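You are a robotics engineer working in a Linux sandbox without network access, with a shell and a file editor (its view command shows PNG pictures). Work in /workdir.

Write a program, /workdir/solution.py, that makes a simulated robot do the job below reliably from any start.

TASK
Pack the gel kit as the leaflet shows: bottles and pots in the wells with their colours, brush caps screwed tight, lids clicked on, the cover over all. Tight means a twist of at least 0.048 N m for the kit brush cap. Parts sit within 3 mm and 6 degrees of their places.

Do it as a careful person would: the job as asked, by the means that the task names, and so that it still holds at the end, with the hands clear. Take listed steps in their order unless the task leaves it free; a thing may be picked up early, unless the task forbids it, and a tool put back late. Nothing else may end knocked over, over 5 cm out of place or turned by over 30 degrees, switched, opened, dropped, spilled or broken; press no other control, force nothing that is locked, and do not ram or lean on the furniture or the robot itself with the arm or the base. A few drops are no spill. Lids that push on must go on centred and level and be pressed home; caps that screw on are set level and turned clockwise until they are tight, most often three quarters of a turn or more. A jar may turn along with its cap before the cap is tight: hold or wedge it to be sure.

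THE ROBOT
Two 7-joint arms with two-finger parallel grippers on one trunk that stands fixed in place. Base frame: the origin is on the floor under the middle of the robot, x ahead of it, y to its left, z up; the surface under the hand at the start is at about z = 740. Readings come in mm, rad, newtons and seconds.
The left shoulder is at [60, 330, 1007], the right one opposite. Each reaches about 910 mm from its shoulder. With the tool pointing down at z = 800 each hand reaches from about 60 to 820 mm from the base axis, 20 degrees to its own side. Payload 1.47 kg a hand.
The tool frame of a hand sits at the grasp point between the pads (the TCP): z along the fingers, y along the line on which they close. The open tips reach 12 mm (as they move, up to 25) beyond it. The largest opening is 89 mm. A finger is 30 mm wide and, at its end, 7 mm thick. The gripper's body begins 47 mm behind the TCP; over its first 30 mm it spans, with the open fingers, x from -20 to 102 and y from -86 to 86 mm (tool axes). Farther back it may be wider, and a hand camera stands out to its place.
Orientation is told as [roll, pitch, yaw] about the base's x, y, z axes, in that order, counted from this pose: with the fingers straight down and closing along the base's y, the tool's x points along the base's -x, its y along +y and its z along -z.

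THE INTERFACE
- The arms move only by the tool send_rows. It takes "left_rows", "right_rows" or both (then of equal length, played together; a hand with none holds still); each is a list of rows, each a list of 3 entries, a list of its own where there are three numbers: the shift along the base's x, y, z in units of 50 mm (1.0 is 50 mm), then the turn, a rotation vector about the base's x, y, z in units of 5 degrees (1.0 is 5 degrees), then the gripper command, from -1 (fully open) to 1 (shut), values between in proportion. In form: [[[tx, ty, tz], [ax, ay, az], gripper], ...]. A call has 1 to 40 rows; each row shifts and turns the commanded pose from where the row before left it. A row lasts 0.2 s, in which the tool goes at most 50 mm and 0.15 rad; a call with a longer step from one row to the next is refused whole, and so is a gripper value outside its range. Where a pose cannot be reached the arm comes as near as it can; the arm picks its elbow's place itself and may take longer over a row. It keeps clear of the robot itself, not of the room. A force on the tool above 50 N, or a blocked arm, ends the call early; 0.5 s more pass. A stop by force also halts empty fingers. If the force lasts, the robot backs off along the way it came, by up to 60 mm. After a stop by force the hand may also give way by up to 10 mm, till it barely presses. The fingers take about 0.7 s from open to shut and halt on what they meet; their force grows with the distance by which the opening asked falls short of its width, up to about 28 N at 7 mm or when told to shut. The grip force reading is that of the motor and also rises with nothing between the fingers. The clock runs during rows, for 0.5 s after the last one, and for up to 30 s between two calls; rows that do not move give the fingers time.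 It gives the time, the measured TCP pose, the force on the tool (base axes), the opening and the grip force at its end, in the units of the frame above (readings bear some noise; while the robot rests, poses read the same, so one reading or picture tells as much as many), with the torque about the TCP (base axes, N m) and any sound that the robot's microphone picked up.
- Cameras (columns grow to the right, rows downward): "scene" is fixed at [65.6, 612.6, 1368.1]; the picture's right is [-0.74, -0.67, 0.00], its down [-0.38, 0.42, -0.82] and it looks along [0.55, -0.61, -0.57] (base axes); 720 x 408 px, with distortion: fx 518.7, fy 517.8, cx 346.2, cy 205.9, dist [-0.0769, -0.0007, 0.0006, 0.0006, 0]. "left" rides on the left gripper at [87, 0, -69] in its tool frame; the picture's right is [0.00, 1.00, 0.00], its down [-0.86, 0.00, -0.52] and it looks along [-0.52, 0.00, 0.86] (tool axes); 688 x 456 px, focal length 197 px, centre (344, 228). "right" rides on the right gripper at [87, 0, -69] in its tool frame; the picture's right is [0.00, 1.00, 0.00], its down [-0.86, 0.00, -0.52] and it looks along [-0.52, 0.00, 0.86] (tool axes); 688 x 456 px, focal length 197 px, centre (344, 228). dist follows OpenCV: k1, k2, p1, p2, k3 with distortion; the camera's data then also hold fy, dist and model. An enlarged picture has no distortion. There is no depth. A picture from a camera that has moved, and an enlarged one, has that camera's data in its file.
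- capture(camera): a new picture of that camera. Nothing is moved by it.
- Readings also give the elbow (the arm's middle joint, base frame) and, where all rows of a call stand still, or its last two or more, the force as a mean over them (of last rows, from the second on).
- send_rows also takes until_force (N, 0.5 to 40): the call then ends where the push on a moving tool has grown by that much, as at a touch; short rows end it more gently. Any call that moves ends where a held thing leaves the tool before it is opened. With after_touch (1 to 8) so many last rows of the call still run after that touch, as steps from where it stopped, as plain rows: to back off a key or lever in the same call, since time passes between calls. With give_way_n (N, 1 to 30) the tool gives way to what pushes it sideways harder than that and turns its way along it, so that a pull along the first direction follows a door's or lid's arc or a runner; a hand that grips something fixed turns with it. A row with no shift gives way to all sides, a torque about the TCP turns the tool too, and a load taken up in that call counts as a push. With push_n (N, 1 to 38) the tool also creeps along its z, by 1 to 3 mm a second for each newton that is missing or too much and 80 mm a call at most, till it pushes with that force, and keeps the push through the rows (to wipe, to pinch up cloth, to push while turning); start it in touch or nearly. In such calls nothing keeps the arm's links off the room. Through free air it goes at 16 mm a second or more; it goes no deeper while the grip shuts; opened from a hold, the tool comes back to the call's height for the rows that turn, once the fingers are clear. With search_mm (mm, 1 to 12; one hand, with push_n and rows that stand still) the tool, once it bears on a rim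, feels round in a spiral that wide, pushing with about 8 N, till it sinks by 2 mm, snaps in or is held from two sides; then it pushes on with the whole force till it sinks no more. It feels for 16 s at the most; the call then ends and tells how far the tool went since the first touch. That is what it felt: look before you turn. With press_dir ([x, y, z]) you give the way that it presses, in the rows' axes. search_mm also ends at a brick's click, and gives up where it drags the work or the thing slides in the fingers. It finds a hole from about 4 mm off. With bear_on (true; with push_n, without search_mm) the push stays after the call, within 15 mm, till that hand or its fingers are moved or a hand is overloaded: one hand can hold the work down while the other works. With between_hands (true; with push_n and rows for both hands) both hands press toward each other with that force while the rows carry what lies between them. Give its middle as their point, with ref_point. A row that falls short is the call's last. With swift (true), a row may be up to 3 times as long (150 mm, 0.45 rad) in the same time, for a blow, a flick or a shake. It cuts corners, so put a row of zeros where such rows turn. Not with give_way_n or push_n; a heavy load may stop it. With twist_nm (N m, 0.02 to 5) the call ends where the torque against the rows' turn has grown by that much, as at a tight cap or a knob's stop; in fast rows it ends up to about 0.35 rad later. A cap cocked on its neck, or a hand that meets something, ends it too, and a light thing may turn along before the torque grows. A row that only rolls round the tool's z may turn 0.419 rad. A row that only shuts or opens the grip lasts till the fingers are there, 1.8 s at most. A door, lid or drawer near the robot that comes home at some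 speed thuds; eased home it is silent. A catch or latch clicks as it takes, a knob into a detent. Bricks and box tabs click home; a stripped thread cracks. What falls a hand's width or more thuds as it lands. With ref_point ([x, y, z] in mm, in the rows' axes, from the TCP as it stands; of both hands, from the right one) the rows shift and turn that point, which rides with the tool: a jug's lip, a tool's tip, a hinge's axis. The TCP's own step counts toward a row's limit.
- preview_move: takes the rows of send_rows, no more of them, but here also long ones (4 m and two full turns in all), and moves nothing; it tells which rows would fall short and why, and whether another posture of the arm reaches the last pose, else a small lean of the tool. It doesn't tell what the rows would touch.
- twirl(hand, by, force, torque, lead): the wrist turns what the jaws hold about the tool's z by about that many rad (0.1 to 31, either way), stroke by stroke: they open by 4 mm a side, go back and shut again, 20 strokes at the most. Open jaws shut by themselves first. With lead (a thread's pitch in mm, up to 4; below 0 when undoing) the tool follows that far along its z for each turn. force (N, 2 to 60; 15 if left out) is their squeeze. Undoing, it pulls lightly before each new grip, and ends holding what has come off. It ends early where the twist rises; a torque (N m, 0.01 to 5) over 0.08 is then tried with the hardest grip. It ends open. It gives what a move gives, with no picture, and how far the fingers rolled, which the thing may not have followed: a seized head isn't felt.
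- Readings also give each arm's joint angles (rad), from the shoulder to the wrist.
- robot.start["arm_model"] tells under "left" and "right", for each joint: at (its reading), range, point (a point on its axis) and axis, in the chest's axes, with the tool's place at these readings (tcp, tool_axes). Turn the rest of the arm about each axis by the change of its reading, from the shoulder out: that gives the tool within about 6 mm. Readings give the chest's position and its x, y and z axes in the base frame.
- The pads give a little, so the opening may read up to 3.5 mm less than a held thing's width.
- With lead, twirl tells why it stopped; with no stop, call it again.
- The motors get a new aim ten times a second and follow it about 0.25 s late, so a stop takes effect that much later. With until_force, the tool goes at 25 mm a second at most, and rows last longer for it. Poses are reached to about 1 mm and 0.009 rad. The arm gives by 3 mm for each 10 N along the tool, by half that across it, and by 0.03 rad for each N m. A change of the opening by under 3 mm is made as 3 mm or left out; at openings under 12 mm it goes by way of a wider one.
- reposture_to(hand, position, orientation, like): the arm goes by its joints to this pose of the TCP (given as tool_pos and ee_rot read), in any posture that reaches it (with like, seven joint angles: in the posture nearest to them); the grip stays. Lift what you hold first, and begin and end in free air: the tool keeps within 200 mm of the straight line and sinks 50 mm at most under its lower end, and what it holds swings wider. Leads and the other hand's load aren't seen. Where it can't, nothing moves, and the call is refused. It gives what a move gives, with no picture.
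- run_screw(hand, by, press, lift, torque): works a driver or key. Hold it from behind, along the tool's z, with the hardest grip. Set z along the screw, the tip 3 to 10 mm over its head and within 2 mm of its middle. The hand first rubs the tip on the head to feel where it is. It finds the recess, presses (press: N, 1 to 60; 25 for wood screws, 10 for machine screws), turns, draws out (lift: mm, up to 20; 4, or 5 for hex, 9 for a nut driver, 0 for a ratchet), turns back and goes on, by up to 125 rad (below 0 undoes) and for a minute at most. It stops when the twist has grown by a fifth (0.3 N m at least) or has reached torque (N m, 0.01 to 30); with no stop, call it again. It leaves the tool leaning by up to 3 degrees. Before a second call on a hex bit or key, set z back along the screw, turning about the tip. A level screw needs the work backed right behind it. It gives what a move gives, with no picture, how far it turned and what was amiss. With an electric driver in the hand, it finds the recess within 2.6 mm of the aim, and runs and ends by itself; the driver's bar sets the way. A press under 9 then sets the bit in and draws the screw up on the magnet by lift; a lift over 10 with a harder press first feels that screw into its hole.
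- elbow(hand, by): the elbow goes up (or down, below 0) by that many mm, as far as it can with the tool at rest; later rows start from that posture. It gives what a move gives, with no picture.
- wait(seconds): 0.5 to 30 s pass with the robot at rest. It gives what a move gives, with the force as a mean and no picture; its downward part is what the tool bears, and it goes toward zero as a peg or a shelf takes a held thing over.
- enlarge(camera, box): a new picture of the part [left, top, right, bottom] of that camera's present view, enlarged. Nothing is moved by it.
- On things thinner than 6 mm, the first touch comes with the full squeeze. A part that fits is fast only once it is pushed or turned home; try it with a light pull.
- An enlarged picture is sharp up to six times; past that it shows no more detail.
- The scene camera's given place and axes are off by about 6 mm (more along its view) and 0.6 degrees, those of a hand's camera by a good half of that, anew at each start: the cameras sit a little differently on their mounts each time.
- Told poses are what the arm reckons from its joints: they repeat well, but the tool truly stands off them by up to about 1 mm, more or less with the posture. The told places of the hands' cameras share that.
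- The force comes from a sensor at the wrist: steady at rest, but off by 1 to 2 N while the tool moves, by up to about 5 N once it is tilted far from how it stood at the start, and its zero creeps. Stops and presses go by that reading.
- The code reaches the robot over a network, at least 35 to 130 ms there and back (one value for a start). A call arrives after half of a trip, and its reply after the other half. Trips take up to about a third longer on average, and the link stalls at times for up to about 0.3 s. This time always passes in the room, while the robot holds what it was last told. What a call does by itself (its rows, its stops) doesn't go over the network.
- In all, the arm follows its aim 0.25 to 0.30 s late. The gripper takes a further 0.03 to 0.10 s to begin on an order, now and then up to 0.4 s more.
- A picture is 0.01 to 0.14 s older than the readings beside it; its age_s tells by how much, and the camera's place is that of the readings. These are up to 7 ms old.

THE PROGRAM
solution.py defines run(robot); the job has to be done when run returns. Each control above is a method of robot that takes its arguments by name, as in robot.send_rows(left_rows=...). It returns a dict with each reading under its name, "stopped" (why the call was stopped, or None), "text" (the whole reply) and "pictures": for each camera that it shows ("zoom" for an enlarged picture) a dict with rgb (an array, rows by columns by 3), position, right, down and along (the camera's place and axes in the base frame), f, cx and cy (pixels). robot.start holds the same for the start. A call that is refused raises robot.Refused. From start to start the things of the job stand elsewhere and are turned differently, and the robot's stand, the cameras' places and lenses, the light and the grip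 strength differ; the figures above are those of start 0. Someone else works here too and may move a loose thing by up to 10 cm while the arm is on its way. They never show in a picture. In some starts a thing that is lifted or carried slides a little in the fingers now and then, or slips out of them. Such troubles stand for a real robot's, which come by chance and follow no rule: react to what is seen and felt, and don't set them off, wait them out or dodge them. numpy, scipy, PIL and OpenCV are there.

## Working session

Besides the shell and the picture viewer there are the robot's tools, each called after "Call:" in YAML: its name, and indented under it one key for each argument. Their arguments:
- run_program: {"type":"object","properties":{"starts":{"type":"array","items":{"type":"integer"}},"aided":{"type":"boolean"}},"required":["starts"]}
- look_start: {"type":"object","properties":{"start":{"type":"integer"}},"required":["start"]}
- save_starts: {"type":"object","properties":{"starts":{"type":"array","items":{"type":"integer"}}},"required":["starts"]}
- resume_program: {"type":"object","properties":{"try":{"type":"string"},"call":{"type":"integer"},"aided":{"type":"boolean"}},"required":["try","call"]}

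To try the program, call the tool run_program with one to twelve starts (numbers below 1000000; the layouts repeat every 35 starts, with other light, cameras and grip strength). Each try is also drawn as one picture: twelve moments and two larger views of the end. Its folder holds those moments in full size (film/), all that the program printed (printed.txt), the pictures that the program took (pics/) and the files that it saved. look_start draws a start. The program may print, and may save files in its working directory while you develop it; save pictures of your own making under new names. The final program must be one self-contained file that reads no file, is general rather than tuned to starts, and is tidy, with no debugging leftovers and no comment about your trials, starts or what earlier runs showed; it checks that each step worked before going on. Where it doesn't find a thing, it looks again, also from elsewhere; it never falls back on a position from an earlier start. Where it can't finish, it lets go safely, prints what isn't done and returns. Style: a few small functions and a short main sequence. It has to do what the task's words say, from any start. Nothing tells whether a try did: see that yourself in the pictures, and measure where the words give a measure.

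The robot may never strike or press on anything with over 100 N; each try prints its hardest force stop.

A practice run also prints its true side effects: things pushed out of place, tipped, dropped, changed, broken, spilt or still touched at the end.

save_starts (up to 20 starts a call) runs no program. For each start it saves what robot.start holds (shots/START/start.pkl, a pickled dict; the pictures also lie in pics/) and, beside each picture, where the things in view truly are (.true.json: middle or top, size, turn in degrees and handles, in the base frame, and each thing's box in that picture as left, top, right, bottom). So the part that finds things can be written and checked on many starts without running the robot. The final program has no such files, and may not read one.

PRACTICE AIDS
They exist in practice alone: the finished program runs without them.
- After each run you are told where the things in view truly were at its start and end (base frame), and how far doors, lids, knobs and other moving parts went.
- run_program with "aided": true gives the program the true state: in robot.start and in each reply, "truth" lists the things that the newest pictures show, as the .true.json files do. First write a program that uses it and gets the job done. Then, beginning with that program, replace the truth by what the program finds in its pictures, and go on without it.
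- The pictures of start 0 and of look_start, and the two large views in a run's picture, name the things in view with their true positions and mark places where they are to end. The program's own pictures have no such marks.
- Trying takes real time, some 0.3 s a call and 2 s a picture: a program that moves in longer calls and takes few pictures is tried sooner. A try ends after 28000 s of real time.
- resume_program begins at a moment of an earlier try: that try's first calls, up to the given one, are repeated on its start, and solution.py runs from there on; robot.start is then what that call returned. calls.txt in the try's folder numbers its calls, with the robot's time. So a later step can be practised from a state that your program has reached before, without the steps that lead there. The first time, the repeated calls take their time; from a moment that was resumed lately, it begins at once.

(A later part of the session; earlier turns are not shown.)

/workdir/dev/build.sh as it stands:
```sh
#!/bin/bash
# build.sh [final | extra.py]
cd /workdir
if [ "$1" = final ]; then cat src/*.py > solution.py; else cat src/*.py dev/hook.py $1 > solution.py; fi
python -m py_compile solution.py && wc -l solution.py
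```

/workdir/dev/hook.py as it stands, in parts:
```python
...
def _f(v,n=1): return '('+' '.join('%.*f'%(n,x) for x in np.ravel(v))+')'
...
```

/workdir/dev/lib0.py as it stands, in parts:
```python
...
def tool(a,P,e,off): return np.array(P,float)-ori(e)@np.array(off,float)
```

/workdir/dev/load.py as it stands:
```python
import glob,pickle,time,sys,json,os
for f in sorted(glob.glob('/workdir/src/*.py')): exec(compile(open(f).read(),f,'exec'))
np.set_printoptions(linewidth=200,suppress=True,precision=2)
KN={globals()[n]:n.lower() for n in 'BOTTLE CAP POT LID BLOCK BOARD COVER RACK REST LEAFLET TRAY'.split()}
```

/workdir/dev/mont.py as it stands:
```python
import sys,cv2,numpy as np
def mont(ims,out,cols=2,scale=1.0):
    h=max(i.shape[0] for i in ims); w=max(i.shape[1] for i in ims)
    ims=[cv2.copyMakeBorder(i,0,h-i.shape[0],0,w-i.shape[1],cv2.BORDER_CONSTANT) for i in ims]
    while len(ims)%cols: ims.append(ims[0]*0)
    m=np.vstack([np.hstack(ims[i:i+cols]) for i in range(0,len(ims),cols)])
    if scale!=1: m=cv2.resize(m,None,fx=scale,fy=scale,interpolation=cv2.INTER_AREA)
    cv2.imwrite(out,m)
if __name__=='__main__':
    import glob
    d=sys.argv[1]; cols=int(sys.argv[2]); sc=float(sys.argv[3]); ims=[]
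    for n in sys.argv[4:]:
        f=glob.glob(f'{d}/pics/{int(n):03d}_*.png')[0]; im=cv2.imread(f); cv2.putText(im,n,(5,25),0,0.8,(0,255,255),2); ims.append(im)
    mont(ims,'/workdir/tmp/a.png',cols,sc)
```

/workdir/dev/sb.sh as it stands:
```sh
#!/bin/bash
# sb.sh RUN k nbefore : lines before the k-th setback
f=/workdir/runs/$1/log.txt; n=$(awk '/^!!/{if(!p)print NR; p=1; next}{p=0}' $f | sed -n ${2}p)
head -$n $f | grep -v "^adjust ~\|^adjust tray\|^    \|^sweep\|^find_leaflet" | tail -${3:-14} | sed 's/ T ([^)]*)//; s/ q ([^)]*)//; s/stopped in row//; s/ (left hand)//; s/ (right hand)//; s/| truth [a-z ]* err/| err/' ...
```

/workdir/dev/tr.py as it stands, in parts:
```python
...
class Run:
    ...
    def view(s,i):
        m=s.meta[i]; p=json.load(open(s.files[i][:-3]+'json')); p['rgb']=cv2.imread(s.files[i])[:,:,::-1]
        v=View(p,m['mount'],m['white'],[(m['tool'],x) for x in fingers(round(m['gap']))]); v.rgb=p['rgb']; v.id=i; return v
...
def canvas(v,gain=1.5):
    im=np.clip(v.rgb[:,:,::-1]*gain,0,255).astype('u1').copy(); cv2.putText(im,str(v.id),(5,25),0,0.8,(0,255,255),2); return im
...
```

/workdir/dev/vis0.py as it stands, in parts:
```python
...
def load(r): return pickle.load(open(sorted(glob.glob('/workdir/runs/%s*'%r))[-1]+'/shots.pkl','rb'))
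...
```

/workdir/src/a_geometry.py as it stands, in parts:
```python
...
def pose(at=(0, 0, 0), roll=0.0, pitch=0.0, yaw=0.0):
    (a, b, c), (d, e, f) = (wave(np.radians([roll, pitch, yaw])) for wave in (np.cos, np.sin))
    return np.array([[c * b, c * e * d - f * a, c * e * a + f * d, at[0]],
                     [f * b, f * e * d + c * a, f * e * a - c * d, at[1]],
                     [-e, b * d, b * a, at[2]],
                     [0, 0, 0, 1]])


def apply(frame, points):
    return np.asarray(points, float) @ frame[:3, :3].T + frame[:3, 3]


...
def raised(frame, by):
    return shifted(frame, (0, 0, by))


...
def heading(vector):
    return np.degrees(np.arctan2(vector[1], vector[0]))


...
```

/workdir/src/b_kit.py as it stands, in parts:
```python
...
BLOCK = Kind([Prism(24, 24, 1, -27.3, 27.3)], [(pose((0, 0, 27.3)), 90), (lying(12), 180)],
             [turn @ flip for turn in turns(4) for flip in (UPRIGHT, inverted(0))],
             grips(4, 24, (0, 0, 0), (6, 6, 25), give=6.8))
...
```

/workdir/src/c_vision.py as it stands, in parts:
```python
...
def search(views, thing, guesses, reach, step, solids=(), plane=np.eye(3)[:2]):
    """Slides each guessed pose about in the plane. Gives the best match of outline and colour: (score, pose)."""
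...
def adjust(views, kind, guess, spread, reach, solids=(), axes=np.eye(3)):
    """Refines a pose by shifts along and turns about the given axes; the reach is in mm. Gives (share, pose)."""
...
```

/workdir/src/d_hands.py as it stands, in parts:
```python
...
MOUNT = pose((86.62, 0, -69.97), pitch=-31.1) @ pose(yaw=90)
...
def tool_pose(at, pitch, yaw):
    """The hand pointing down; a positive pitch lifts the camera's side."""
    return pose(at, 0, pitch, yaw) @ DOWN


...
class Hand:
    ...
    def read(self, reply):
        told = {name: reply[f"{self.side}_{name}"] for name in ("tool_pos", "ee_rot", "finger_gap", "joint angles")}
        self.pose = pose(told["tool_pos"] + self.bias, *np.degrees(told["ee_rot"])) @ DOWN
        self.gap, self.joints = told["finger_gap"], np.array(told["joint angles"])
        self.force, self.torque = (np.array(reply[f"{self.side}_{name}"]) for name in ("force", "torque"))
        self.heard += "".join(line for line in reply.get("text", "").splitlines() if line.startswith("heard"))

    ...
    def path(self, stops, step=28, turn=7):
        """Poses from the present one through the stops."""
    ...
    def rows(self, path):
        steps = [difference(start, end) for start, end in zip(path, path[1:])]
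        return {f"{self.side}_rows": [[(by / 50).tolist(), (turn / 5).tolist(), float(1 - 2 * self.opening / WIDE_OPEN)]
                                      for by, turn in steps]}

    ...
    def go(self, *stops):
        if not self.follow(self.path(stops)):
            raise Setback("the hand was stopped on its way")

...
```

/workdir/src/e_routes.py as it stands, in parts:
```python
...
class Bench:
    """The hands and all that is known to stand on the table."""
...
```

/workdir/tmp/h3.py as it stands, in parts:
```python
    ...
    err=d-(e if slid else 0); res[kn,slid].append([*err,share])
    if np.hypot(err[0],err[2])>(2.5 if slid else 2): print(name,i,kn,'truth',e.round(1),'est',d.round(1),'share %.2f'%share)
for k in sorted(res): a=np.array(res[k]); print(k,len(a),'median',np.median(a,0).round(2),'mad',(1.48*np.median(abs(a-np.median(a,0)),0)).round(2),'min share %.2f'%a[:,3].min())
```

```bash
cd /workdir; for s in 0 1; do grep "^EXP" runs/018_start$s/log.txt | sed 's/EXP //; s/ on the [a-z]* [a-z]*//; s/height //; s/ turn ([^)]*)//' | cut -c1-130; done
```

```text
red bottle ease (0, 0) 19.6 touch (0.1 -0.3 -19.4) end (0.1 -0.3 -18.0) F (-0.7 0.7 4.5) calls 5
red bottle give (0, 0) 19.6 touch (-0.2 -0.5 -18.5) end (-0.2 -0.5 -18.5) F (-0.1 -0.2 1.0) calls 2
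red bottle ease (1.3, 0) 19.6 touch (0.1 -0.2 -8.0) end (0.1 -0.1 -17.8) F (-0.9 0.6 4.8) calls 14
red bottle give (1.3, 0) 19.6 touch (0.8 -0.1 -18.2) end (0.8 -0.1 -18.2) F (0.0 0.0 0.7) calls 2
red bottle ease (0, -1.3) 19.6 touch (0.3 -1.6 -4.3) end (0.5 -1.7 -2.5) F (-1.3 0.9 5.9) calls 6
red bottle give (0, -1.3) 19.6 touch (-0.6 -1.4 -18.6) end (-0.6 -1.4 -18.6) F (0.2 0.3 1.2) calls 2
red bottle ease (0, 2.5) 19.6 touch (0.4 2.5 -4.2) end (0.5 2.4 -2.9) F (-0.9 0.7 4.4) calls 5
red bottle give (0, 2.5) 19.6 touch (0.6 2.6 -4.8) end (0.6 2.6 -4.8) F (0.2 -0.3 0.1) calls 2
cap ease (0, 0) 36 touch (-0.3 -0.5 -30.3) end (-0.4 -1.1 -34.9) F (-0.7 -0.1 4.3) calls 14
cap give (0, 0) 36 touch (0.1 -0.4 -36.4) end (0.1 -0.4 -36.4) F (-0.1 0.0 1.0) calls 2
cap ease (1.3, 0) 36 touch (2.0 0.3 -22.6) end (1.8 0.2 -21.4) F (-0.6 -0.7 4.6) calls 5
cap give (1.3, 0) 36 touch (1.6 0.3 -23.6) end (1.6 0.3 -23.6) F (-0.2 0.1 1.2) calls 2
cap ease (0, -1.3) 36 touch (-0.5 -0.5 -27.1) end (-0.5 -0.7 -35.8) F (-0.3 -0.6 4.6) calls 14
cap give (0, -1.3) 36 touch (0.3 -1.8 -23.5) end (0.3 -1.8 -23.5) F (-0.2 -0.3 1.3) calls 2
cap ease (0, 2.5) 36 touch (0.2 1.5 -26.0) end (-0.1 0.8 -35.6) F (0.3 -0.9 4.6) calls 14
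cap give (0, 2.5) 36 touch (0.3 1.1 -37.8) end (0.3 1.1 -37.8) F (0.0 -0.5 1.3) calls 2
gold pot ease (0, 0) 19.6 touch (-0.3 0.4 -7.9) end (-1.8 0.3 -19.4) F (-0.6 -0.3 5.1) calls 15
gold pot give (0, 0) 19.6 touch (0.6 -0.3 -6.4) end (0.6 -0.3 -6.4) F (0.0 0.0 -0.1) calls 2
gold pot ease (1.3, 0) 19.6 touch (1.7 0.4 -5.8) end (1.7 0.4 -4.3) F (-1.4 -0.7 5.1) calls 6
gold pot give (1.3, 0) 19.6 touch (2.7 0.8 -5.5) end (2.7 0.8 -5.5) F (0.2 -0.1 0.7) calls 2
gold pot ease (0, -1.3) 19.6 touch (-0.4 -0.9 -8.3) end (-0.3 -0.5 -18.8) F (-1.4 -0.8 4.4) calls 14
gold pot give (0, -1.3) 19.6 touch (-0.9 -0.7 -20.4) end (-0.9 -0.7 -20.4) F (-0.2 0.3 0.5) calls 2
gold pot ease (0, 2.5) 19.6 touch (-0.1 3.0 -5.5) end (0.1 3.2 -4.3) F (-0.8 -0.1 4.3) calls 5
gold pot give (0, 2.5) 19.6 touch (1.1 2.7 -6.1) end (1.1 2.7 -6.1) F (-0.3 0.3 0.7) calls 2
lid ease (0, 0) 11 touch (0.1 0.3 -10.3) end (-0.2 0.1 -9.1) F (0.5 -0.4 4.9) calls 6
lid give (0, 0) 11 touch (-0.1 0.1 -7.9) end (-0.1 0.1 -7.9) F (-0.1 -0.1 0.3) calls 2
lid ease (1.3, 0) 11 touch (0.6 0.5 -7.8) end (0.9 0.4 -6.8) F (-0.8 -0.7 4.7) calls 7
lid give (1.3, 0) 11 touch (0.4 0.1 -11.1) end (0.4 0.1 -11.1) F (-0.8 -0.8 0.4) calls 2
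lid ease (0, -1.3) 11 touch (0.6 -0.5 -11.1) end (0.3 -0.7 -10.2) F (-0.6 -0.4 4.1) calls 5
lid give (0, -1.3) 11 touch (-0.2 -0.8 -8.9) end (-0.2 -0.8 -8.9) F (0.0 -0.3 0.3) calls 2
lid ease (0, 2.5) 11 touch (0.0 3.1 -5.9) end (0.5 3.2 -4.6) F (-0.6 -1.0 4.7) calls 6
lid give (0, 2.5) 11 touch (0.2 2.5 -6.7) end (0.2 2.5 -6.7) F (-0.2 0.2 1.0) calls 2
right emery board ease (0, 0) 19.6 touch (0.3 -0.3 -17.6) end (0.7 -0.5 -16.6) F (-0.8 -1.4 4.8) calls 6
right emery board give (0, 0) 19.6 touch (-0.2 0.2 -17.6) end (-0.2 0.2 -17.6) F (-0.3 -0.1 0.4) calls 2
right emery board ease (1.3, 0) 19.6 touch (1.7 0.2 -3.3) end (1.7 0.4 -1.8) F (-1.1 -0.5 5.7) calls 6
right emery board give (1.3, 0) 19.6 touch (1.4 -0.2 -3.9) end (1.4 -0.2 -3.9) F (0.5 0.4 0.4) calls 2
right emery board ease (0, -1.3) 19.6 touch (0.4 -0.9 -17.2) end (0.4 -0.9 -15.9) F (-1.2 -0.7 4.5) calls 5
right emery board give (0, -1.3) 19.6 touch (0.4 -1.5 -17.2) end (0.4 -1.5 -17.2) F (0.4 -0.4 1.3) calls 2
right emery board ease (0, 2.5) 19.6 touch (0.3 2.4 -14.1) end (0.5 2.3 -12.9) F (-1.1 -1.0 4.6) calls 5
right emery board give (0, 2.5) 19.6 touch (-0.2 2.1 -15.0) end (-0.2 2.1 -15.0) F (0.1 0.0 0.5) calls 2
buffing block ease (0, 0) 19.6 touch (-0.1 0.1 -6.1) end (0.0 0.1 -4.8) F (-1.2 -0.4 4.2) calls 5
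buffing block give (0, 0) 19.6 touch (0.0 0.4 -6.1) end (0.0 0.4 -6.1) F (0.2 0.4 0.2) calls 2
buffing block ease (1.3, 0) 19.6 touch (0.7 0.4 -7.2) end (0.7 0.4 -6.0) F (-1.1 -0.7 4.4) calls 5
buffing block give (1.3, 0) 19.6 touch (1.3 1.1 -6.2) end (1.3 1.1 -6.2) F (-0.2 0.5 0.9) calls 2
buffing block ease (0, -1.3) 19.6 touch (0.1 -1.6 -6.3) end (0.0 -1.6 -4.8) F (-0.9 -0.2 4.9) calls 6
buffing block give (0, -1.3) 19.6 touch (0.3 -1.3 -6.4) end (0.3 -1.3 -6.4) F (0.2 0.5 0.5) calls 2
buffing block ease (0, 2.5) 19.6 touch (0.1 2.7 -6.8) end (-0.1 2.7 -5.6) F (-1.1 0.0 4.5) calls 6
buffing block give (0, 2.5) 19.6 touch (0.0 2.9 -6.0) end (0.0 2.9 -6.0) F (-0.2 -0.2 0.8) calls 2
```

```bash
cd /workdir; W=200 dev/sb.sh 018_start1 1 12;  grep "check_hold\|^confirm\|^EXP" runs/018_start0/log.txt | grep -A22 "confirm rose" | sed 's/| truth [a-z ]* err/| err/' | cut -c1-120 | head -34
```

```text
plan_for red bottle 3.1 left grasp (606.7 151.2 783.3) (-0 -0 116) open 38 hold (0.0 0.0 43.3) -> red bottle 0.1s
pick 
  #114 t190 l 10 (606.2 150.9 838.0) (-0.2 0.3 115.9) F (-0.4 0.1 -0.1) gap 88.9
  #115 t191 l 1 (605.9 151.1 838.5) (-0.2 0.3 115.9) F (0.0 0.0 0.0) gap 38.0
  #116 view l (606.21 151.73 838.94) (-0.1 0.2 116.0) bend 0.77 slack 145
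refind bottle 0.32 moved (0.47 0.34 -0.00) (0.0 -0.0 6.4) 0.1s
confirm red bottle (607.2 151.6 740.0) y-57.7 t0.0 | err (0.2 1.6 -0.0) yaw -150.0 tilt 0
  #117 t192 l 1 (607.0 150.4 837.2) (0.0 0.1 122.1) F (-0.5 0.2 0.3) gap 38.0
  #118 t196 l 14 u (607.1 150.2 783.0) (0.0 0.1 122.1) F (-0.5 0.0 0.1) gap 38.0
  #119 t197 l 1 (607.3 150.2 783.2) (0.0 0.1 122.1) F (-0.1 -0.2 0.1) gap 26.0
  #120 t198 l 2 (607.0 150.5 838.3) (0.0 0.1 122.1) F (0.0 -0.1 -0.1) gap 17.9  2: the held thing left the tool; the commanded pose is now the measured one
!! pick: the part slipped out of the fingers
confirm rose board (482.7 -28.6 757.0) y-13.1 t90.0 | err (-0.3 0.4 -0.0) yaw -103.0 tilt 0
check_hold (-2.57 -0.11 34.05) at (580.2 -48.7 792.7) y0.3 t90.0 | err (0.2 -2.7 -4.3) yaw -90.0 tilt 1
check_hold (-2.32 -0.62 34.05) at (581.3 -47.0 784.6) y-0.3 t90.0 | err (-0.7 -2.0 -4.4) yaw -90.0 tilt 9
EXP right emery board ease (0, 0) height 19.6 touch (0.3 -0.3 -17.6) end (0.7 -0.5 -16.6) turn (0.1 0.0 0.0) F (-0.8 -1.
check_hold (-2.28 -0.34 34.01) at (581.0 -47.3 784.6) y-0.1 t89.9 | err (0.0 -1.3 -4.4) yaw -89.0 tilt 9
EXP right emery board give (0, 0) height 19.6 touch (-0.2 0.2 -17.6) end (-0.2 0.2 -17.6) turn (-0.0 0.1 0.0) F (-0.3 -0
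check_hold (-2.25 -0.33 33.95) at (581.0 -48.7 783.0) y0.1 t89.9 | err (-0.0 -1.7 -5.0) yaw -89.0 tilt 9
check_hold (-2.30 -0.64 33.93) at (581.7 -48.1 783.2) y0.2 t89.9 | err (-0.3 -2.1 -4.8) yaw -89.0 tilt 9
check_hold (-2.20 -0.35 33.87) at (581.3 -47.0 784.4) y0.0 t89.8 | err (0.3 -2.0 -4.6) yaw -89.0 tilt 9
EXP right emery board ease (1.3, 0) height 19.6 touch (1.7 0.2 -3.3) end (1.7 0.4 -1.8) turn (-0.3 -0.1 -0.0) F (-1.1 -0
check_hold (-2.20 -0.39 33.81) at (581.3 -47.3 783.6) y0.5 t90.2 | err (0.3 -2.3 -4.4) yaw -89.0 tilt 9
EXP right emery board give (1.3, 0) height 19.6 touch (1.4 -0.2 -3.9) end (1.4 -0.2 -3.9) turn (0.0 0.0 0.0) F (0.5 0.4 
check_hold (-2.17 -0.53 33.75) at (581.4 -47.1 784.5) y0.0 t89.8 | err (-0.6 -2.1 -4.5) yaw -89.0 tilt 9
EXP right emery board ease (0, -1.3) height 19.6 touch (0.4 -0.9 -17.2) end (0.4 -0.9 -15.9) turn (-0.1 -0.1 -0.0) F (-1
check_hold (-2.41 -0.55 33.73) at (580.7 -47.8 783.0) y0.5 t90.0 | err (-0.3 -1.8 -4.0) yaw -89.0 tilt 9
check_hold (-2.16 -0.68 33.69) at (581.6 -47.8 784.1) y0.8 t90.1 | err (-0.4 -1.8 -3.9) yaw -89.0 tilt 9
EXP right emery board give (0, -1.3) height 19.6 touch (0.4 -1.5 -17.2) end (0.4 -1.5 -17.2) turn (0.0 0.0 0.0) F (0.4 -
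check_hold (-2.10 -0.28 33.61) at (581.4 -47.4 783.4) y-0.2 t90.0 | err (0.4 -1.4 -4.6) yaw -89.0 tilt 9
EXP right emery board ease (0, 2.5) height 19.6 touch (0.3 2.4 -14.1) end (0.5 2.3 -12.9) turn (0.3 -0.1 0.1) F (-1.1 -1
check_hold (-2.04 -0.35 33.56) at (581.2 -47.0 783.4) y0.2 t90.0 | err (0.2 -2.0 -4.6) yaw -89.0 tilt 9
check_hold (-2.00 -0.31 33.50) at (581.2 -48.1 783.7) y0.1 t90.0 | err (0.2 -1.1 -4.3) yaw -89.0 tilt 9
EXP right emery board give (0, 2.5) height 19.6 touch (-0.2 2.1 -15.0) end (-0.2 2.1 -15.0) turn (0.0 0.0 0.0) F (0.1 0.
check_hold (-2.06 -0.60 33.55) at (582.5 -47.1 784.4) y0.3 t90.0 | err (-0.5 -2.1 -4.6) yaw -89.0 tilt 9
--
confirm rose board (581.5 -46.3 765.0) y0.6 t90.0 | err (-0.5 -0.3 -6.0) yaw -89.0 tilt 10
confirm peach block (628.1 -338.3 767.3) y-4.3 t0.0 | err (-0.9 0.7 -0.7) yaw 86.0 tilt 0
check_hold (0.30 0.22 15.30) at (623.9 -72.5 811.8) y0.1 t0.2 | err (-0.1 0.5 -0.2) yaw 90.0 tilt 0
check_hold (-4.73 -0.11 19.29) at (618.1 -71.8 793.4) y0.1 t7.6 | err (-5.9 1.2 -3.6) yaw 90.0 tilt 0
check_hold (-4.84 0.15 19.38) at (622.9 -70.9 798.2) y0.4 t0.1 | err (-6.1 0.1 -2.8) yaw 91.0 tilt 8
check_hold (-4.89 0.02 19.42) at (622.2 -71.9 797.9) y-0.1 t0.1 | err (-6.8 1.1 -3.1) yaw 90.0 tilt 8
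EXP buffing block ease (0, 0) height 19.6 touch (-0.1 0.1 -6.1) end (0.0 0.1 -4.8) turn (-0.0 -0.1 -0.0) F (-1.2 -0.4 4.
check_hold (-4.95 -0.12 19.42) at (623.2 -71.2 797.8) y0.4 t0.5 | err (-5.8 0.8 -3.2) yaw 91.0 tilt 8
EXP buffing block give (0, 0) height 19.6 touch (0.0 0.4 -6.1) end (0.0 0.4 -6.1) turn (0.1 -0.1 -0.0) F (0.2 0.4 0.2) c
check_hold (-4.99 -0.17 19.43) at (622.7 -71.0 797.5) y-0.1 t0.1 | err (-6.3 1.0 -2.5) yaw 90.0 tilt 8
```

```bash
cd /workdir; for f in runs/01[0-8]_*/log.txt; do awk -v f=$(basename $(dirname $f)) '/^deliver/{d=$3" "$4" "$5" "$6} /^(pick|put|insert|screw|press)/{s=$1} /held thing left/{print f,d,s,$1,$4,$5,$6,$7, $(NF-14)}' $f; done; echo; for f in runs/016_*/log.txt; do echo -n "$(basename $(dirname $f)): "; awk '/^!!/{if(!p)print; p=1; next}{p=0}' $f | cut -c4-50 | sort | uniq -c | tr -s ' ' | tr '\n' ';'; echo; done
```

```text
016_start11 cap on the teal put #391 20 (581.5 -134.4 890.8) hand):
016_start4 purple bottle t220 call pick #152 2 (489.6 263.6 843.1) hand):
016_start6 lid on the silver put #549 22 (746.8 -380.6 884.4) hand):
018_start1 red bottle t147 call pick #120 2 (607.0 150.5 838.3) hand):

016_start0: 
016_start1: 
016_start10:  1 deliver: the part does not go in; 1 insert: the part does not go in; 5 plan_for: no part for it is in sight and in rea;
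016_start11:  1 deliver: the part slipped out of the fingers; 3 screw: the cap does not get tight; 1 screw: the cap is not between the fingers; 1 travel: the part slipped out of the fingers;
016_start2: 
016_start3:  3 confirm: a part is not where it was seen; 1 deliver: the part does not go in; 3 insert: the part does not go in; 51 put: the part can't be put there as it is held;
016_start4:  6 deliver: the part does not go in; 6 insert: the part does not go in; 1 pick: the part slipped out of the fingers;
016_start5:  1 confirm: a part is not where it was seen; 3 deliver: the part does not go in; 3 insert: the part does not go in; 2 pick: there is no room for the fingers;
016_start6:  1 confirm: a part is not where it was seen; 1 deliver: a part is not where it was seen; 5 deliver: the part does not go in; 1 deliver: the part slipped out of the fingers; 5 insert: the part does not go in; 1 pick: the fingers did not close on the part; 1 travel: the part slipped out of the fingers;
016_start7: 
016_start8:  6 plan_for: no part for it is in sight and in rea; 1 screw: the cap does not get tight;
016_start9:  6 confirm: a part is not where it was seen;
```

```bash
cd /workdir; grep -B2 "^confirm.*\(pot\|lid\).* t180" runs/016_start[46]/log.txt | grep "view\|confirm" | sed 's/runs.016_//; s/.log.txt//; s/| truth [a-z ]* err/| err/' | cut -c1-125 | head -24;  grep -B2 "^confirm.*\(pot\|lid\).* t0" runs/016_start6/log.txt | grep "view" | cut -c1-12 | tr '\n' ' '
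```

```text
start4-  #534 view r (792.63 -123.80 824.79) (0.2 54.8 257.6) bend 0.87 slack 33
start4:confirm silver pot (795.8 -108.2 770.0) y-176.3 t180.0 | err (0.8 1.8 0.0) yaw 162.0 tilt 0
start6-  #751 view r (590.65 -185.78 824.15) (0.0 60.2 225.4) bend 0.55 slack 317
start6:confirm black lid (600.9 -174.6 751.0) y177.8 t180.0 | no truth near
  #442 view    #462 view    #467 view    #483 view    #487 view    #503 view    #507 view    #523 view    #528 view    #543 view    #595 view    #619 view    #624 view    #642 view    #705 view    #807 view    #872 view    #916 view    #979 view    #1023 view   #1088 view   #1133 view   #1196 view 
```

```bash
cd /workdir; cat > tmp/v1.py <<'E'
exec(open('/workdir/dev/tr.py').read())
ims=[]
for a in sys.argv[3:]:
    name,i=a.split(':'); r=Run(name); i=min(r.meta,key=lambda k:abs(k-int(i))); ims.append(canvas(r.view(i),1.5))
mont(ims,'/workdir/tmp/a.png',int(sys.argv[1]),float(sys.argv[2]))
E
grep -n "view" runs/016_start6/log.txt | awk -F'#' '{split($2,a," "); if(a[1]>750&&a[1]<770) printf a[1]" "}'; python tmp/v1.py 3 0.6 016_start4:534 016_start4:645 016_start6:751 016_start6:767 016_start6:442 016_start6:462
```

```text
751 758 763 768 
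```

View /workdir/tmp/a.png

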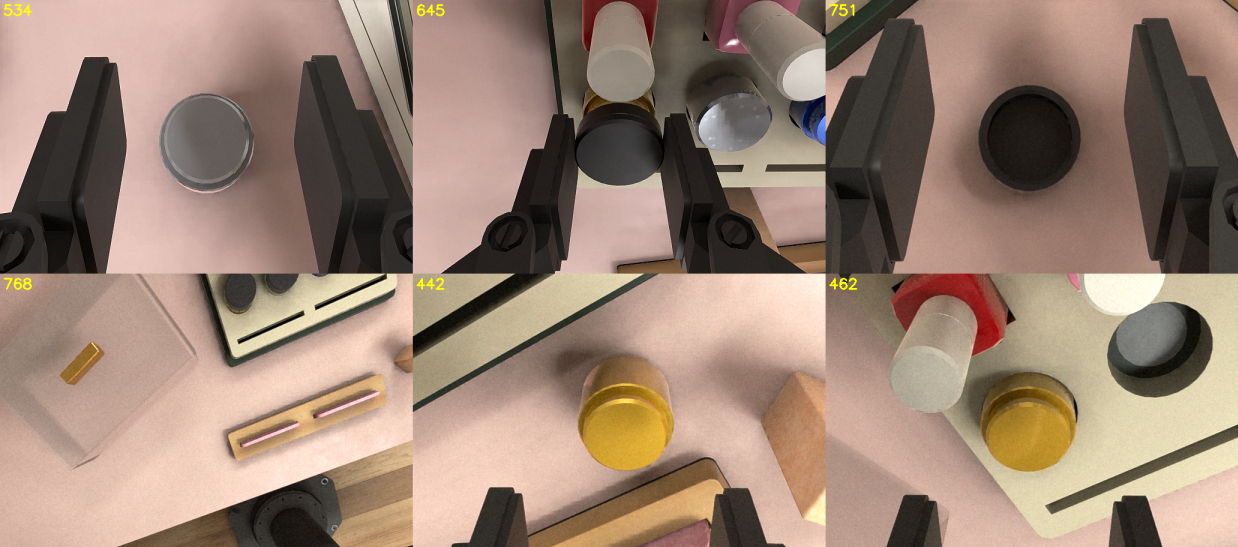

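```bash
cd /workdir; cat > tmp/h4.py <<'E'
DEBUG=[]
def estimate(view,thing,tool,hold,gap):
    kind=thing.kind
    squash=tool@np.diag([1,(gap+0.3)/24 if kind is BLOCK else 1,1,1])@inv(tool); expected=squash@tool@hold
    x,_,z=apply(hold,kind.pieces[0].middle)-MOUNT[:3,3]
    axes=(tool@pose(pitch=heading((z,x))))[:3,:3]
    slid=search([view],thing,[expected],7,0.7,plane=axes.T[::2])[1]
    fits=[adjust([view],kind,g,(1.5,1,s,0.3,0.7,0.3),1.2,axes=axes) for g,s in ((expected,0.1),(slid,3))]
    sc=[search([view],thing,[f[1]],0.4,0.5)[0] for f in fits]
    d=norm(fits[1][1][:3,3]-expected[:3,3])
    DEBUG[:]=[fits[0][0],fits[1][0],*sc,d]
    share,place=fits[int(d>2.5 and fits[1][0]*sc[1]>1.25*fits[0][0]*sc[0])]
    return share,inv(squash)@place
E
sed -i "s/'share %.2f'%share)$/np.round(DEBUG,2))/" tmp/h3.py; time python tmp/h3.py
```

```text
013_start0 410 pot truth [-1.1  0.4  1.3] est [-4.2  0.   3.3] [0.65 0.68 0.25 0.35 5.31]
013_start0 426 pot truth [-1.   0.3  0.4] est [-4.7  0.1  2.8] [0.64 0.72 0.15 0.19 5.52]
013_start0 448 pot truth [-2.7  0.3  1.3] est [-5.6 -0.1  3.8] [0.52 0.72 0.15 0.28 6.76]
013_start0 576 board truth [ 7.2  0.  -0.7] est [ 0.5 -0.1  0.4] [0.86 0.93 0.32 0.34 6.62]
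013_start0 578 board truth [ 7.6  0.2 -0.2] est [-2.6 -0.1  6.7] [0.74 0.97 0.33 0.38 7.15]
013_start0 668 board truth [5.9 0.4 0.9] est [-0.7  0.3 -0.6] [0.92 0.85 0.34 0.37 7.11]
013_start0 670 board truth [ 5.5 -0.5  1. ] est [-4.4  0.1  6.6] [0.6  0.89 0.23 0.32 7.88]
013_start10 197 bottle truth [1.8 0.9 1.6] est [-0.6 -0.1  3.3] [0.43 0.7  0.19 0.41 3.38]
013_start17 85 bottle truth [0.  1.1 1.9] est [-1. -0.  3.] [0.75 0.78 0.39 0.49 3.08]
013_start17 87 bottle truth [0.4 0.5 1.8] est [-0.6 -0.1  2.5] [0.8  0.84 0.38 0.48 2.58]
013_start17 163 bottle truth [0.7 0.3 0.5] est [-1.5  0.   2.8] [0.64 0.75 0.38 0.46 3.13]
013_start17 183 cap truth [-1.   0.3 -0.3] est [-5.1  0.3  5.1] [0.72 0.87 0.09 0.12 7.19]
013_start17 185 cap truth [-1.3  1.5 -0.2] est [-5.3  0.3  5.4] [0.72 0.88 0.09 0.12 7.53]
013_start17 439 pot truth [-0.5  0.7  0.7] est [-3.7  0.1  3.8] [0.74 0.74 0.27 0.35 5.29]
013_start17 455 pot truth [-1.6  0.8  2.2] est [-9.3  0.3  3.4] [0.63 0.55 0.11 0.23 9.83]
013_start17 457 pot truth [-2.1  0.5  1.9] est [-8.7  0.3  2.6] [0.51 0.53 0.09 0.19 9.05]
013_start17 487 pot truth [0.4 0.3 0.5] est [-3.8  0.3  4.4] [0.54 0.68 0.17 0.3  5.8 ]
013_start17 489 pot truth [0.8 0.3 1.2] est [-3.7  0.2  4.3] [0.5  0.79 0.16 0.3  5.65]
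013_start17 620 lid truth [nan nan nan] est [-1.6  0.   2.4] [0.56 1.   0.25 0.47 2.93]
013_start17 622 lid truth [nan nan nan] est [-1.7  0.   2.5] [0.56 1.   0.24 0.47 3.04]
013_start17 649 board truth [6.8 1.3 0.3] est [ 5.5 -0.2  4.5] [0.81 0.84 0.31 0.42 7.11]
013_start17 651 board truth [6.4 0.3 0.9] est [ 0.6 -0.2  5.4] [0.72 0.78 0.33 0.39 5.47]
013_start17 743 board truth [1.3 0.2 3.4] est [-1.1  0.1 10.9] [ 0.76  0.97  0.31  0.38 10.92]
013_start17 745 board truth [1.6 0.7 3. ] est [-0.4 -0.2 -0.4] [0.95 0.8  0.34 0.32 4.51]
015_start0 81 board truth [-0.1 -0.8  0.9] est [0.9 0.2 8.5] [0.75 0.9  0.31 0.38 8.55]
015_start0 99 board truth [-1.  -0.7  1.2] est [-5.9  0.3  4.4] [0.6  0.95 0.25 0.38 7.34]
015_start8 79 board truth [0.7 0.8 1.2] est [-3.  -0.6  6.7] [0.68 0.81 0.37 0.4  7.41]
015_start8 81 board truth [1.3 0.7 1.3] est [-6.4 -0.4  5.4] [0.48 0.84 0.29 0.44 8.4 ]
016_start10 158 bottle truth [0.5 0.3 2.1] est [-0.9  0.1  3.1] [0.43 0.73 0.22 0.43 3.22]
016_start10 296 cap truth [-0.8 -0.3  1.2] est [-5.3 -0.1  6.2] [0.67 0.88 0.13 0.17 8.09]
016_start10 298 cap truth [-0.1 -0.6  1.2] est [-5.2 -0.1  6.2] [0.63 0.86 0.13 0.16 8.08]
016_start10 435 pot truth [-1.1  0.7  0.2] est [-4.9 -0.   3.8] [0.69 0.78 0.22 0.33 6.27]
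016_start10 591 board truth [-0.1  0.9 -0.2] est [-3.9 -0.1  3.2] [0.61 0.82 0.34 0.35 5.08]
016_start10 593 board truth [ 0.3  0.8 -0.2] est [-5.1 -0.1  5.7] [0.62 0.97 0.31 0.38 7.66]
016_start11 120 bottle truth [ 2.4 -1.5  2.4] est [0.6 0.2 0.5] [0.66 0.76 0.38 0.43 1.72]
016_start11 216 cap truth [ 2.4 -0.1 -0.4] est [-3.1  0.2  2.2] [0.81 0.87 0.07 0.1  3.8 ]
016_start11 331 cap truth [-0.7 -1.6  1.7] est [-2.9 -0.7  3.8] [0.51 0.63 0.1  0.12 4.84]
016_start11 957 cap truth [ 2.9 -0.7 -0. ] est [0.3 0.  0.3] [0.89 0.89 0.52 0.53 0.81]
016_start11 1243 board truth [ 3.7 -1.  -3.7] est [ 0.7 -0.3  0.6] [0.71 0.59 0.35 0.37 5.76]
016_start11 1245 board truth [ 3.6 -0.8 -4.3] est [ 0.6 -0.3  0.5] [0.91 0.84 0.36 0.4  8.43]
016_start11 1267 block truth [ 2.9 -0.6 -0.4] est [-0.  0. -0.] [0.96 0.96 0.   0.   0.16]
016_start3 253 bottle truth [ 0.1 -0.1  0.2] est [-3.8 -0.3  4.2] [0.56 0.71 0.26 0.4  5.68]
016_start3 255 bottle truth [-0.3 -0.9  0.8] est [-3.2 -0.3  3.7] [0.56 0.66 0.27 0.38 4.91]
016_start3 692 cap truth [0.8 0.3 0.4] est [-3.3 -0.2  4.3] [0.72 0.79 0.11 0.15 5.43]
016_start3 694 cap truth [ 1.1  0.7 -0. ] est [-3.2 -0.1  4.1] [0.74 0.8  0.12 0.14 5.21]
016_start3 882 cap truth [-1.4  0.   0.7] est [-2.3 -0.3  2.3] [0.56 0.86 0.25 0.39 3.26]
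016_start3 884 cap truth [-1.3  0.1  0.5] est [-2.4 -0.3  2.4] [0.49 0.79 0.34 0.39 3.38]
016_start3 1026 cap truth [2.1 0.7 1. ] est [-2.1 -0.7  4.7] [0.79 0.92 0.15 0.18 5.18]
016_start3 1028 cap truth [2.2 0.2 1.3] est [-1.6 -0.7  4.3] [0.65 0.88 0.07 0.17 4.6 ]
016_start3 1092 pot truth [ 1.6 -0.9  0.1] est [-5.6 -0.4  0.3] [0.53 0.41 0.12 0.19 5.62]
016_start3 1109 pot truth [-0.   0.2  0.5] est [-3.9 -0.2  4.1] [0.68 0.75 0.26 0.36 5.61]
016_start3 1111 pot truth [-0.2  0.6  1.4] est [-3.7 -0.3  3.9] [0.75 0.76 0.28 0.35 5.36]
016_start3 1173 lid truth [nan nan nan] est [-1.7 -0.4  2.2] [0.7  0.89 0.25 0.39 2.78]
016_start3 1214 lid truth [-0.4  0.4  1.1] est [-1.9 -0.5  3.2] [0.51 0.87 0.26 0.45 3.71]
016_start3 1216 lid truth [-0.1  0.5  1.8] est [-1.9 -0.5  3.1] [0.66 0.91 0.28 0.45 3.69]
016_start3 1375 board truth [-0.5  0.   4.6] est [ 6.4 -0.3  4.8] [0.8  0.99 0.38 0.42 8.03]
016_start3 1377 board truth [-1.5 -0.1  5.6] est [ 0.3 -0.2  0.3] [0.88 0.7  0.27 0.35 9.1 ]
016_start4 541 pot truth [-0.4  1.1 -0.6] est [-6.   0.6  3. ] [0.55 0.85 0.1  0.18 6.77]
016_start5 123 bottle truth [ 0.3  0.6 -1.1] est [-1.6 -0.6  2.3] [0.58 0.7  0.3  0.39 2.84]
016_start5 145 bottle truth [-0.7 -0.9  0.1] est [-1.9 -0.6  2.1] [0.45 0.66 0.25 0.34 2.84]
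016_start5 147 bottle truth [-0.4 -0.7  0.1] est [-1.9 -0.6  2.1] [0.45 0.68 0.26 0.34 2.89]
016_start5 171 bottle truth [ 0.7  1.  -0.8] est [-1.7 -0.6  1.9] [0.57 0.72 0.27 0.36 2.55]
016_start5 217 cap truth [-1.9 -1.5 -2. ] est [-0.2  0.9 -0.2] [0.98 0.98 0.53 0.54 1.  ]
016_start5 323 cap truth [-0.8 -0.2  2.7] est [ 4.6 -0.6 -3.7] [0.52 0.51 0.06 0.1  5.92]
016_start5 325 cap truth [-0.7 -0.5  1.8] est [-0.6 -0.5  3.5] [0.51 0.8  0.05 0.14 3.56]
016_start5 442 pot truth [-1.5 -1.9  0.9] est [-1.6  0.6  2.9] [0.46 0.65 0.24 0.3  3.33]
016_start5 482 pot truth [-1.5 -1.3  0.8] est [-3.6  0.7  4.1] [0.52 0.76 0.18 0.31 5.5 ]
016_start6 269 cap truth [-4.9 -0.2  4.1] est [-6.8  0.2  6.5] [0.53 0.86 0.21 0.42 9.44]
016_start6 449 pot truth [-1.6 -1.7  0.9] est [-2.3  0.8  2.8] [0.59 0.96 0.14 0.29 3.8 ]
016_start6 451 pot truth [-1.5 -1.5  0.4] est [-2.6  0.6  3. ] [0.53 0.69 0.17 0.28 4.06]
016_start6 494 pot truth [-0.1  0.1  1.5] est [-4.9  0.2  4.8] [0.71 0.76 0.22 0.35 6.89]
016_start8 392 cap truth [-15.5   0.6 -12. ] est [ 1.  -0.1  5.8] [0.37 0.45 0.06 0.14 5.84]
('block', np.False_) 9 median [ 0.3  -0.03  0.3   0.69] mad [0.11 0.52 0.11 0.14] min share 0.54
('block', np.True_) 1 median [-2.9   0.6   0.32  0.96] mad [0. 0. 0. 0.] min share 0.96
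('board', np.False_) 22 median [0.25 0.02 0.41 0.8 ] mad [0.43 0.35 0.38 0.18] min share 0.40
('board', np.True_) 12 median [-3.04 -0.1   4.21  0.9 ] mad [4.68 0.47 4.32 0.08] min share 0.71
('bottle', np.False_) 87 median [-0.04 -0.15  0.07  0.73] mad [0.29 0.4  0.27 0.04] min share 0.57
('bottle', np.True_) 5 median [-0.38 -0.6   0.02  0.67] mad [1.08 0.86 0.97 0.02] min share 0.63
('cap', np.False_) 85 median [-0.01  0.12  0.11  0.86] mad [0.32 0.37 0.27 0.08] min share 0.53
('cap', np.True_) 9 median [-0.65  0.71  1.83  0.84] mad [2.77 0.81 0.96 0.07] min share 0.45
('cover', np.False_) 4 median [ 0.13 -0.22  0.14  0.9 ] mad [0.05 0.18 0.03 0.01] min share 0.89
('lid', np.False_) 65 median [-0.01  0.05  0.07  0.94] mad [0.36 0.38 0.32 0.06] min share 0.63
('pot', np.False_) 46 median [-0.03  0.06  0.31  0.76] mad [0.63 0.3  0.49 0.06] min share 0.41
('pot', np.True_) 5 median [-2.97 -0.36  1.14  0.68] mad [4.88 0.18 0.63 0.18] min share 0.53
real	0m48.377s
user	0m45.636s
sys	0m2.773s
```

```bash
cd /workdir; grep -B7 -A2 "REFUSED" runs/016_start7/log.txt | grep -v "^adjust" | sed 's/ F ([^)]*) T ([^)]*)//' | cut -c1-330 | head -12; grep -h "preview" runs/016_*/log.txt | sed 's/#[0-9]*//; s/[0-9.-]\+/N/g' | cut -c1-230 | sort | uniq -c | sort -rn | head -5; grep -c reposture runs/016_*/log.txt | tr '\n' ' '
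```

```text
  #76 t130 l 1 (658.4 375.1 838.4) (0.2 0.2 -116.4) gap 38.0 q (-32 59 79)
  #77 t134 l 14 u (658.4 374.9 783.7) (0.2 0.2 -116.3) gap 38.0 q (-37 54 81)
  #78 t135 l 1 (658.5 375.0 784.3) (0.2 0.2 -116.3) gap 26.5 q (-37 54 81)
  #79 t136 l 2 (658.0 375.2 839.6) (0.2 0.2 -116.4) gap 26.5 q (-32 59 79)
put 
  #80 preview left left hand would fall short: row 24 (row 24: joint 1 at its end (1 is at the shoulder); short by 5.0 mm and 0.035 rad; another posture of the arm reaches the last pose)
  #81 t140 l 17 (299.6 449.3 1020.0) (0.0 19.8 -179.9) gap 26.5 q (28 73 -54)
  #82 reposture_to REFUSED it found no way there; nothing moved
  #83 t149 l 40 u (300.0 449.4 860.1) (0.0 19.8 -179.8) gap 26.5 q (50 44 -66)
  #84 t152 l 30 u (299.8 449.5 827.0) (0.0 19.8 -179.8) gap 26.5 q (41 25 -60) left hand out of reach, approached as far as the arm can: row 10 (row 10: the arm would meet the robot's body; short by 4.0 mm and 0.0 rad)
      2    preview left left hand would fall short: row N, N, N, N (row N: joint N at its end (N is at the shoulder); short by N mm and N rad; another posture of the arm reaches the last pose)
      1    preview right right hand would fall short: row N, N (row N: joint N at its end (N is at the shoulder); short by N mm and N rad; another posture of the arm reaches the last pose)
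      1    preview right right hand would fall short: row N (row N: joint N at its end (N is at the shoulder); short by N mm and N rad; another posture of the arm reaches the last pose)
      1    preview left left hand would fall short: row N (row N: joint N at its end (N is at the shoulder); short by N mm and N rad; another posture of the arm reaches the last pose)
runs/016_start0/log.txt:1 runs/016_start1/log.txt:0 runs/016_start10/log.txt:3 runs/016_start11/log.txt:3 runs/016_start2/log.txt:0 runs/016_start3/log.txt:4 runs/016_start4/log.txt:2 runs/016_start5/log.txt:3 runs/016_start6/log.txt:3 runs/016_start7/log.txt:2 runs/016_start8/log.txt:3 runs/016_start9/log.txt:1 
```

```bash
cd /workdir; grep "plan_for" runs/016_start7/log.txt | head -1; grep "calibrate" runs/016_start7/log.txt | tail -1; cat > tmp/x4.py <<'E'
def _main(robot):
    b=Bench(robot); h=b.hands[0]; h.opening=18
    print(np.degrees(robot.start['arm_model']['left']['range']).round() if 'arm_model' in robot.start else '')
    def show(tag,r): print(tag,_f(np.degrees(r['left_joint angles']),0),r['left_elbow'],r['left_tool_pos'],[l[:100] for l in r.get('text','').split('\n') if 'elbow' in l and 'left_elbow' not in l and 'right_elbow' not in l])
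    def pv():
        for goal in (tool_pose((670,72,830),0,90),tool_pose((500,72,830),0,180),tool_pose((400,-150,830),0,180)):
            p=h.path([raised(h.pose,60),raised(goal,60),goal]); print('   ',robot.preview_move(**h.rows(p))['text'][:70])
    show('now',robot.start); pv()
    for by in (100,-60,-60,200):
        r=robot.elbow(hand='left',by=by); h.read(r); show(by,r); pv()
    h.go(raised(h.pose,60),h.home); r=robot.wait(seconds=0.5); show('home',r)
    for by in (200,):
        r=robot.elbow(hand='left',by=by); h.read(r); show(by,r); pv()
E
dev/build.sh tmp/x4.py
```

```text
plan_for red bottle 3.7 left grasp (659.0 375.6 783.3) (-0 -0 246) open 38 hold (0.0 0.0 43.3) -> red bottle 0.1s
calibrate right (2.2 -1.3 -3.0) (0.36 -0.05 0.16) white (0.07 -0.13) tray (630.2 -48.8 740.0) y0.4 t0.0
1464 solution.py
```

Call:
resume_program:
  try: "016_start7"
  call: 79

```text
start 7: the program ran to its end; ended at 148 s after 25 calls; force stops 0; side effects: gk gel red is still touched; picture: runs/019_start7/film.png
truly, at the start (base frame, mm): red kit bottle middle [658.0, 376.0, 760.0], turned 66.0 degrees; pink kit bottle middle [571.0, 129.0, 760.0], turned -45.0 degrees; purple kit bottle middle [611.0, -221.0, 760.0], turned 70.0 degrees; teal kit bottle middle [421.0, 271.0, 760.0], turned -55.0 degrees; gold glitter pot middle [643.0, -461.0, 755.0], turned -113.0 degrees; silver glitter pot middle [614.0, -369.0, 755.0], turned -133.0 degrees; blue glitter pot middle [633.0, -281.0, 755.0], turned 116.0 degrees; buffing block middle [450.0, -334.0, 768.0], turned 143.0 degrees; mini emery board middle [448.0, -51.0, 757.0], turned -89.0 degrees; mini emery board middle [450.0, -155.0, 757.0], turned -89.0 degrees; clear kit cover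 middle [716.0, 209.0, 786.0], turned 80.0 degrees; kit brush cap middle [568.0, -480.0, 749.0], turned -109.0 degrees; kit brush cap middle [746.0, -171.0, 749.0], turned -171.0 degrees; kit brush cap middle [459.0, -272.0, 749.0], turned -179.0 degrees; kit brush cap middle [706.0, -199.0, 749.0], turned -16.0 degrees; pot lid middle [895.0, -305.0, 745.0], turned -101.0 degrees
truly, at the end (base frame, mm): red kit bottle middle [308.0, 450.0, 997.0], turned 2.0 degrees; pink kit bottle middle [571.0, 129.0, 760.0], turned -45.0 degrees; purple kit bottle middle [611.0, -221.0, 760.0], turned 70.0 degrees; teal kit bottle middle [421.0, 271.0, 760.0], turned -55.0 degrees; gold glitter pot middle [643.0, -461.0, 755.0], turned -113.0 degrees; silver glitter pot middle [614.0, -369.0, 755.0], turned -133.0 degrees; blue glitter pot middle [633.0, -281.0, 755.0], turned 116.0 degrees; buffing block middle [450.0, -334.0, 768.0], turned 143.0 degrees; mini emery board middle [448.0, -51.0, 757.0], turned -89.0 degrees; mini emery board middle [450.0, -155.0, 757.0], turned -89.0 degrees; clear kit cover middle [716.0, 209.0, 786.0], turned 80.0 degrees; kit brush cap middle [568.0, -480.0, 749.0], turned -109.0 degrees; kit brush cap middle [746.0, -171.0, 749.0], turned -171.0 degrees; kit brush cap middle [459.0, -272.0, 749.0], turned -179.0 degrees; kit brush cap middle [706.0, -199.0, 749.0], turned -16.0 degrees; pot lid middle [895.0, -305.0, 745.0], turned -101.0 degrees
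[[-175.  175.]
 [-116.  118.]
 [-175.  175.]
 [  -3.  181.]
 [-175.  175.]
 [ -95.  178.]
 [-175.  175.]]
now (141 -41 -136 93 -32 59 79) [255.2, 439.9, 1203.0] [657.8, 375.1, 839.5] []
    every row is in reach
    every row is in reach
    left hand would fall short: row 23, 24 (row 23: joint 1 at its end (1 
100 (153 -36 -152 94 -19 56 71) [257.1, 403.0, 1218.0] [657.9, 375.6, 839.3] []
    every row is in reach
    every row is in reach
    left hand would fall short: row 23, 24 (row 23: joint 1 at its end (1 
-60 (130 -54 -116 91 -51 69 88) [256.0, 490.9, 1162.0] [658.1, 374.9, 839.4] []
    every row is in reach
    every row is in reach
    left hand would fall short: row 23, 24 (row 23: joint 1 at its end (1 
-60 (125 -71 -97 89 -71 84 95) [261.0, 530.2, 1096.0] [658.3, 375.3, 839.2] []
    every row is in reach
    every row is in reach
    left hand would fall short: row 23, 24 (row 23: joint 1 at its end (1 
200 (158 -34 -158 93 -15 55 69) [257.9, 389.2, 1220.9] [658.0, 375.4, 839.2] []
    every row is in reach
    every row is in reach
    left hand would fall short: row 23, 24 (row 23: joint 1 at its end (1 
home (123 62 -166 156 29 73 -54) [-57.0, 127.0, 1190.0] [299.7, 449.1, 1019.2] []
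200 (129 61 -170 156 24 70 -50) [-78.8, 146.0, 1195.9] [299.7, 449.6, 1019.5] []
    every row is in reach
    every row is in reach
    every row is in reach
clock 148 wall 19 cpu 0 calls 25
```

```bash
cd /workdir; python - <<'E'
import pickle,numpy as np
np.set_printoptions(linewidth=200,suppress=True)
J=np.degrees([[pickle.load(open(f'shots/{s}/start.pkl','rb'))[k+'_joint angles'] for k in('left','right')] for s in range(35)])
print(J.min(0).round(),J.max(0).round(),J[7].round(),sep='\n')
E
cat > tmp/x4.py <<'E'
def _main(robot):
    b=Bench(robot); h=b.hands[0]; h.opening=18
    def show(tag,r): print(tag,_f(np.degrees(r['left_joint angles']),0),r['left_elbow'],r['left_tool_pos'],r['clock'])
    def rp(tag,h,T,pitch,like):
        try: r=robot.reposture_to(hand=h.side,position=T[:3,3].tolist(),orientation=[0,np.radians(pitch),np.pi],like=like); h.read(r); show(tag,r)
        except robot.Refused as e: print(tag,e)
    h.go(raised(h.pose,60),h.home); show('home',robot.wait(seconds=0.5))
    R=tool_pose((500,330,1080),0,180)
    rp('home->reset',h,R,0,[0,0,0,1.85,0,1.3,0])
    h.go(R); show('at reset',robot.wait(seconds=0.5))
    rp('in place',h,R,0,[0,0,0,1.85,0,1.3,0])
    h.go(h.home); show('home',robot.wait(seconds=0.5))
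    print(_f(np.degrees(b.hands[1].joints),0))
E
dev/build.sh tmp/x4.py
```

```text
[[  10.  -27.  -42.   90.  -19.   66. -167.]
 [ -78.  -50.  -88.   94.  -44.   65. -160.]]
[[  70.   21.   28.  131.    1.   84. -138.]
 [ 114.   39.   89.  127.   25.   97.  160.]]
[[  40.  -13.   -2.  110.   -0.   83. -142.]
 [  76.  -41.  -41.  120.  -26.   92. -139.]]
1464 solution.py
```

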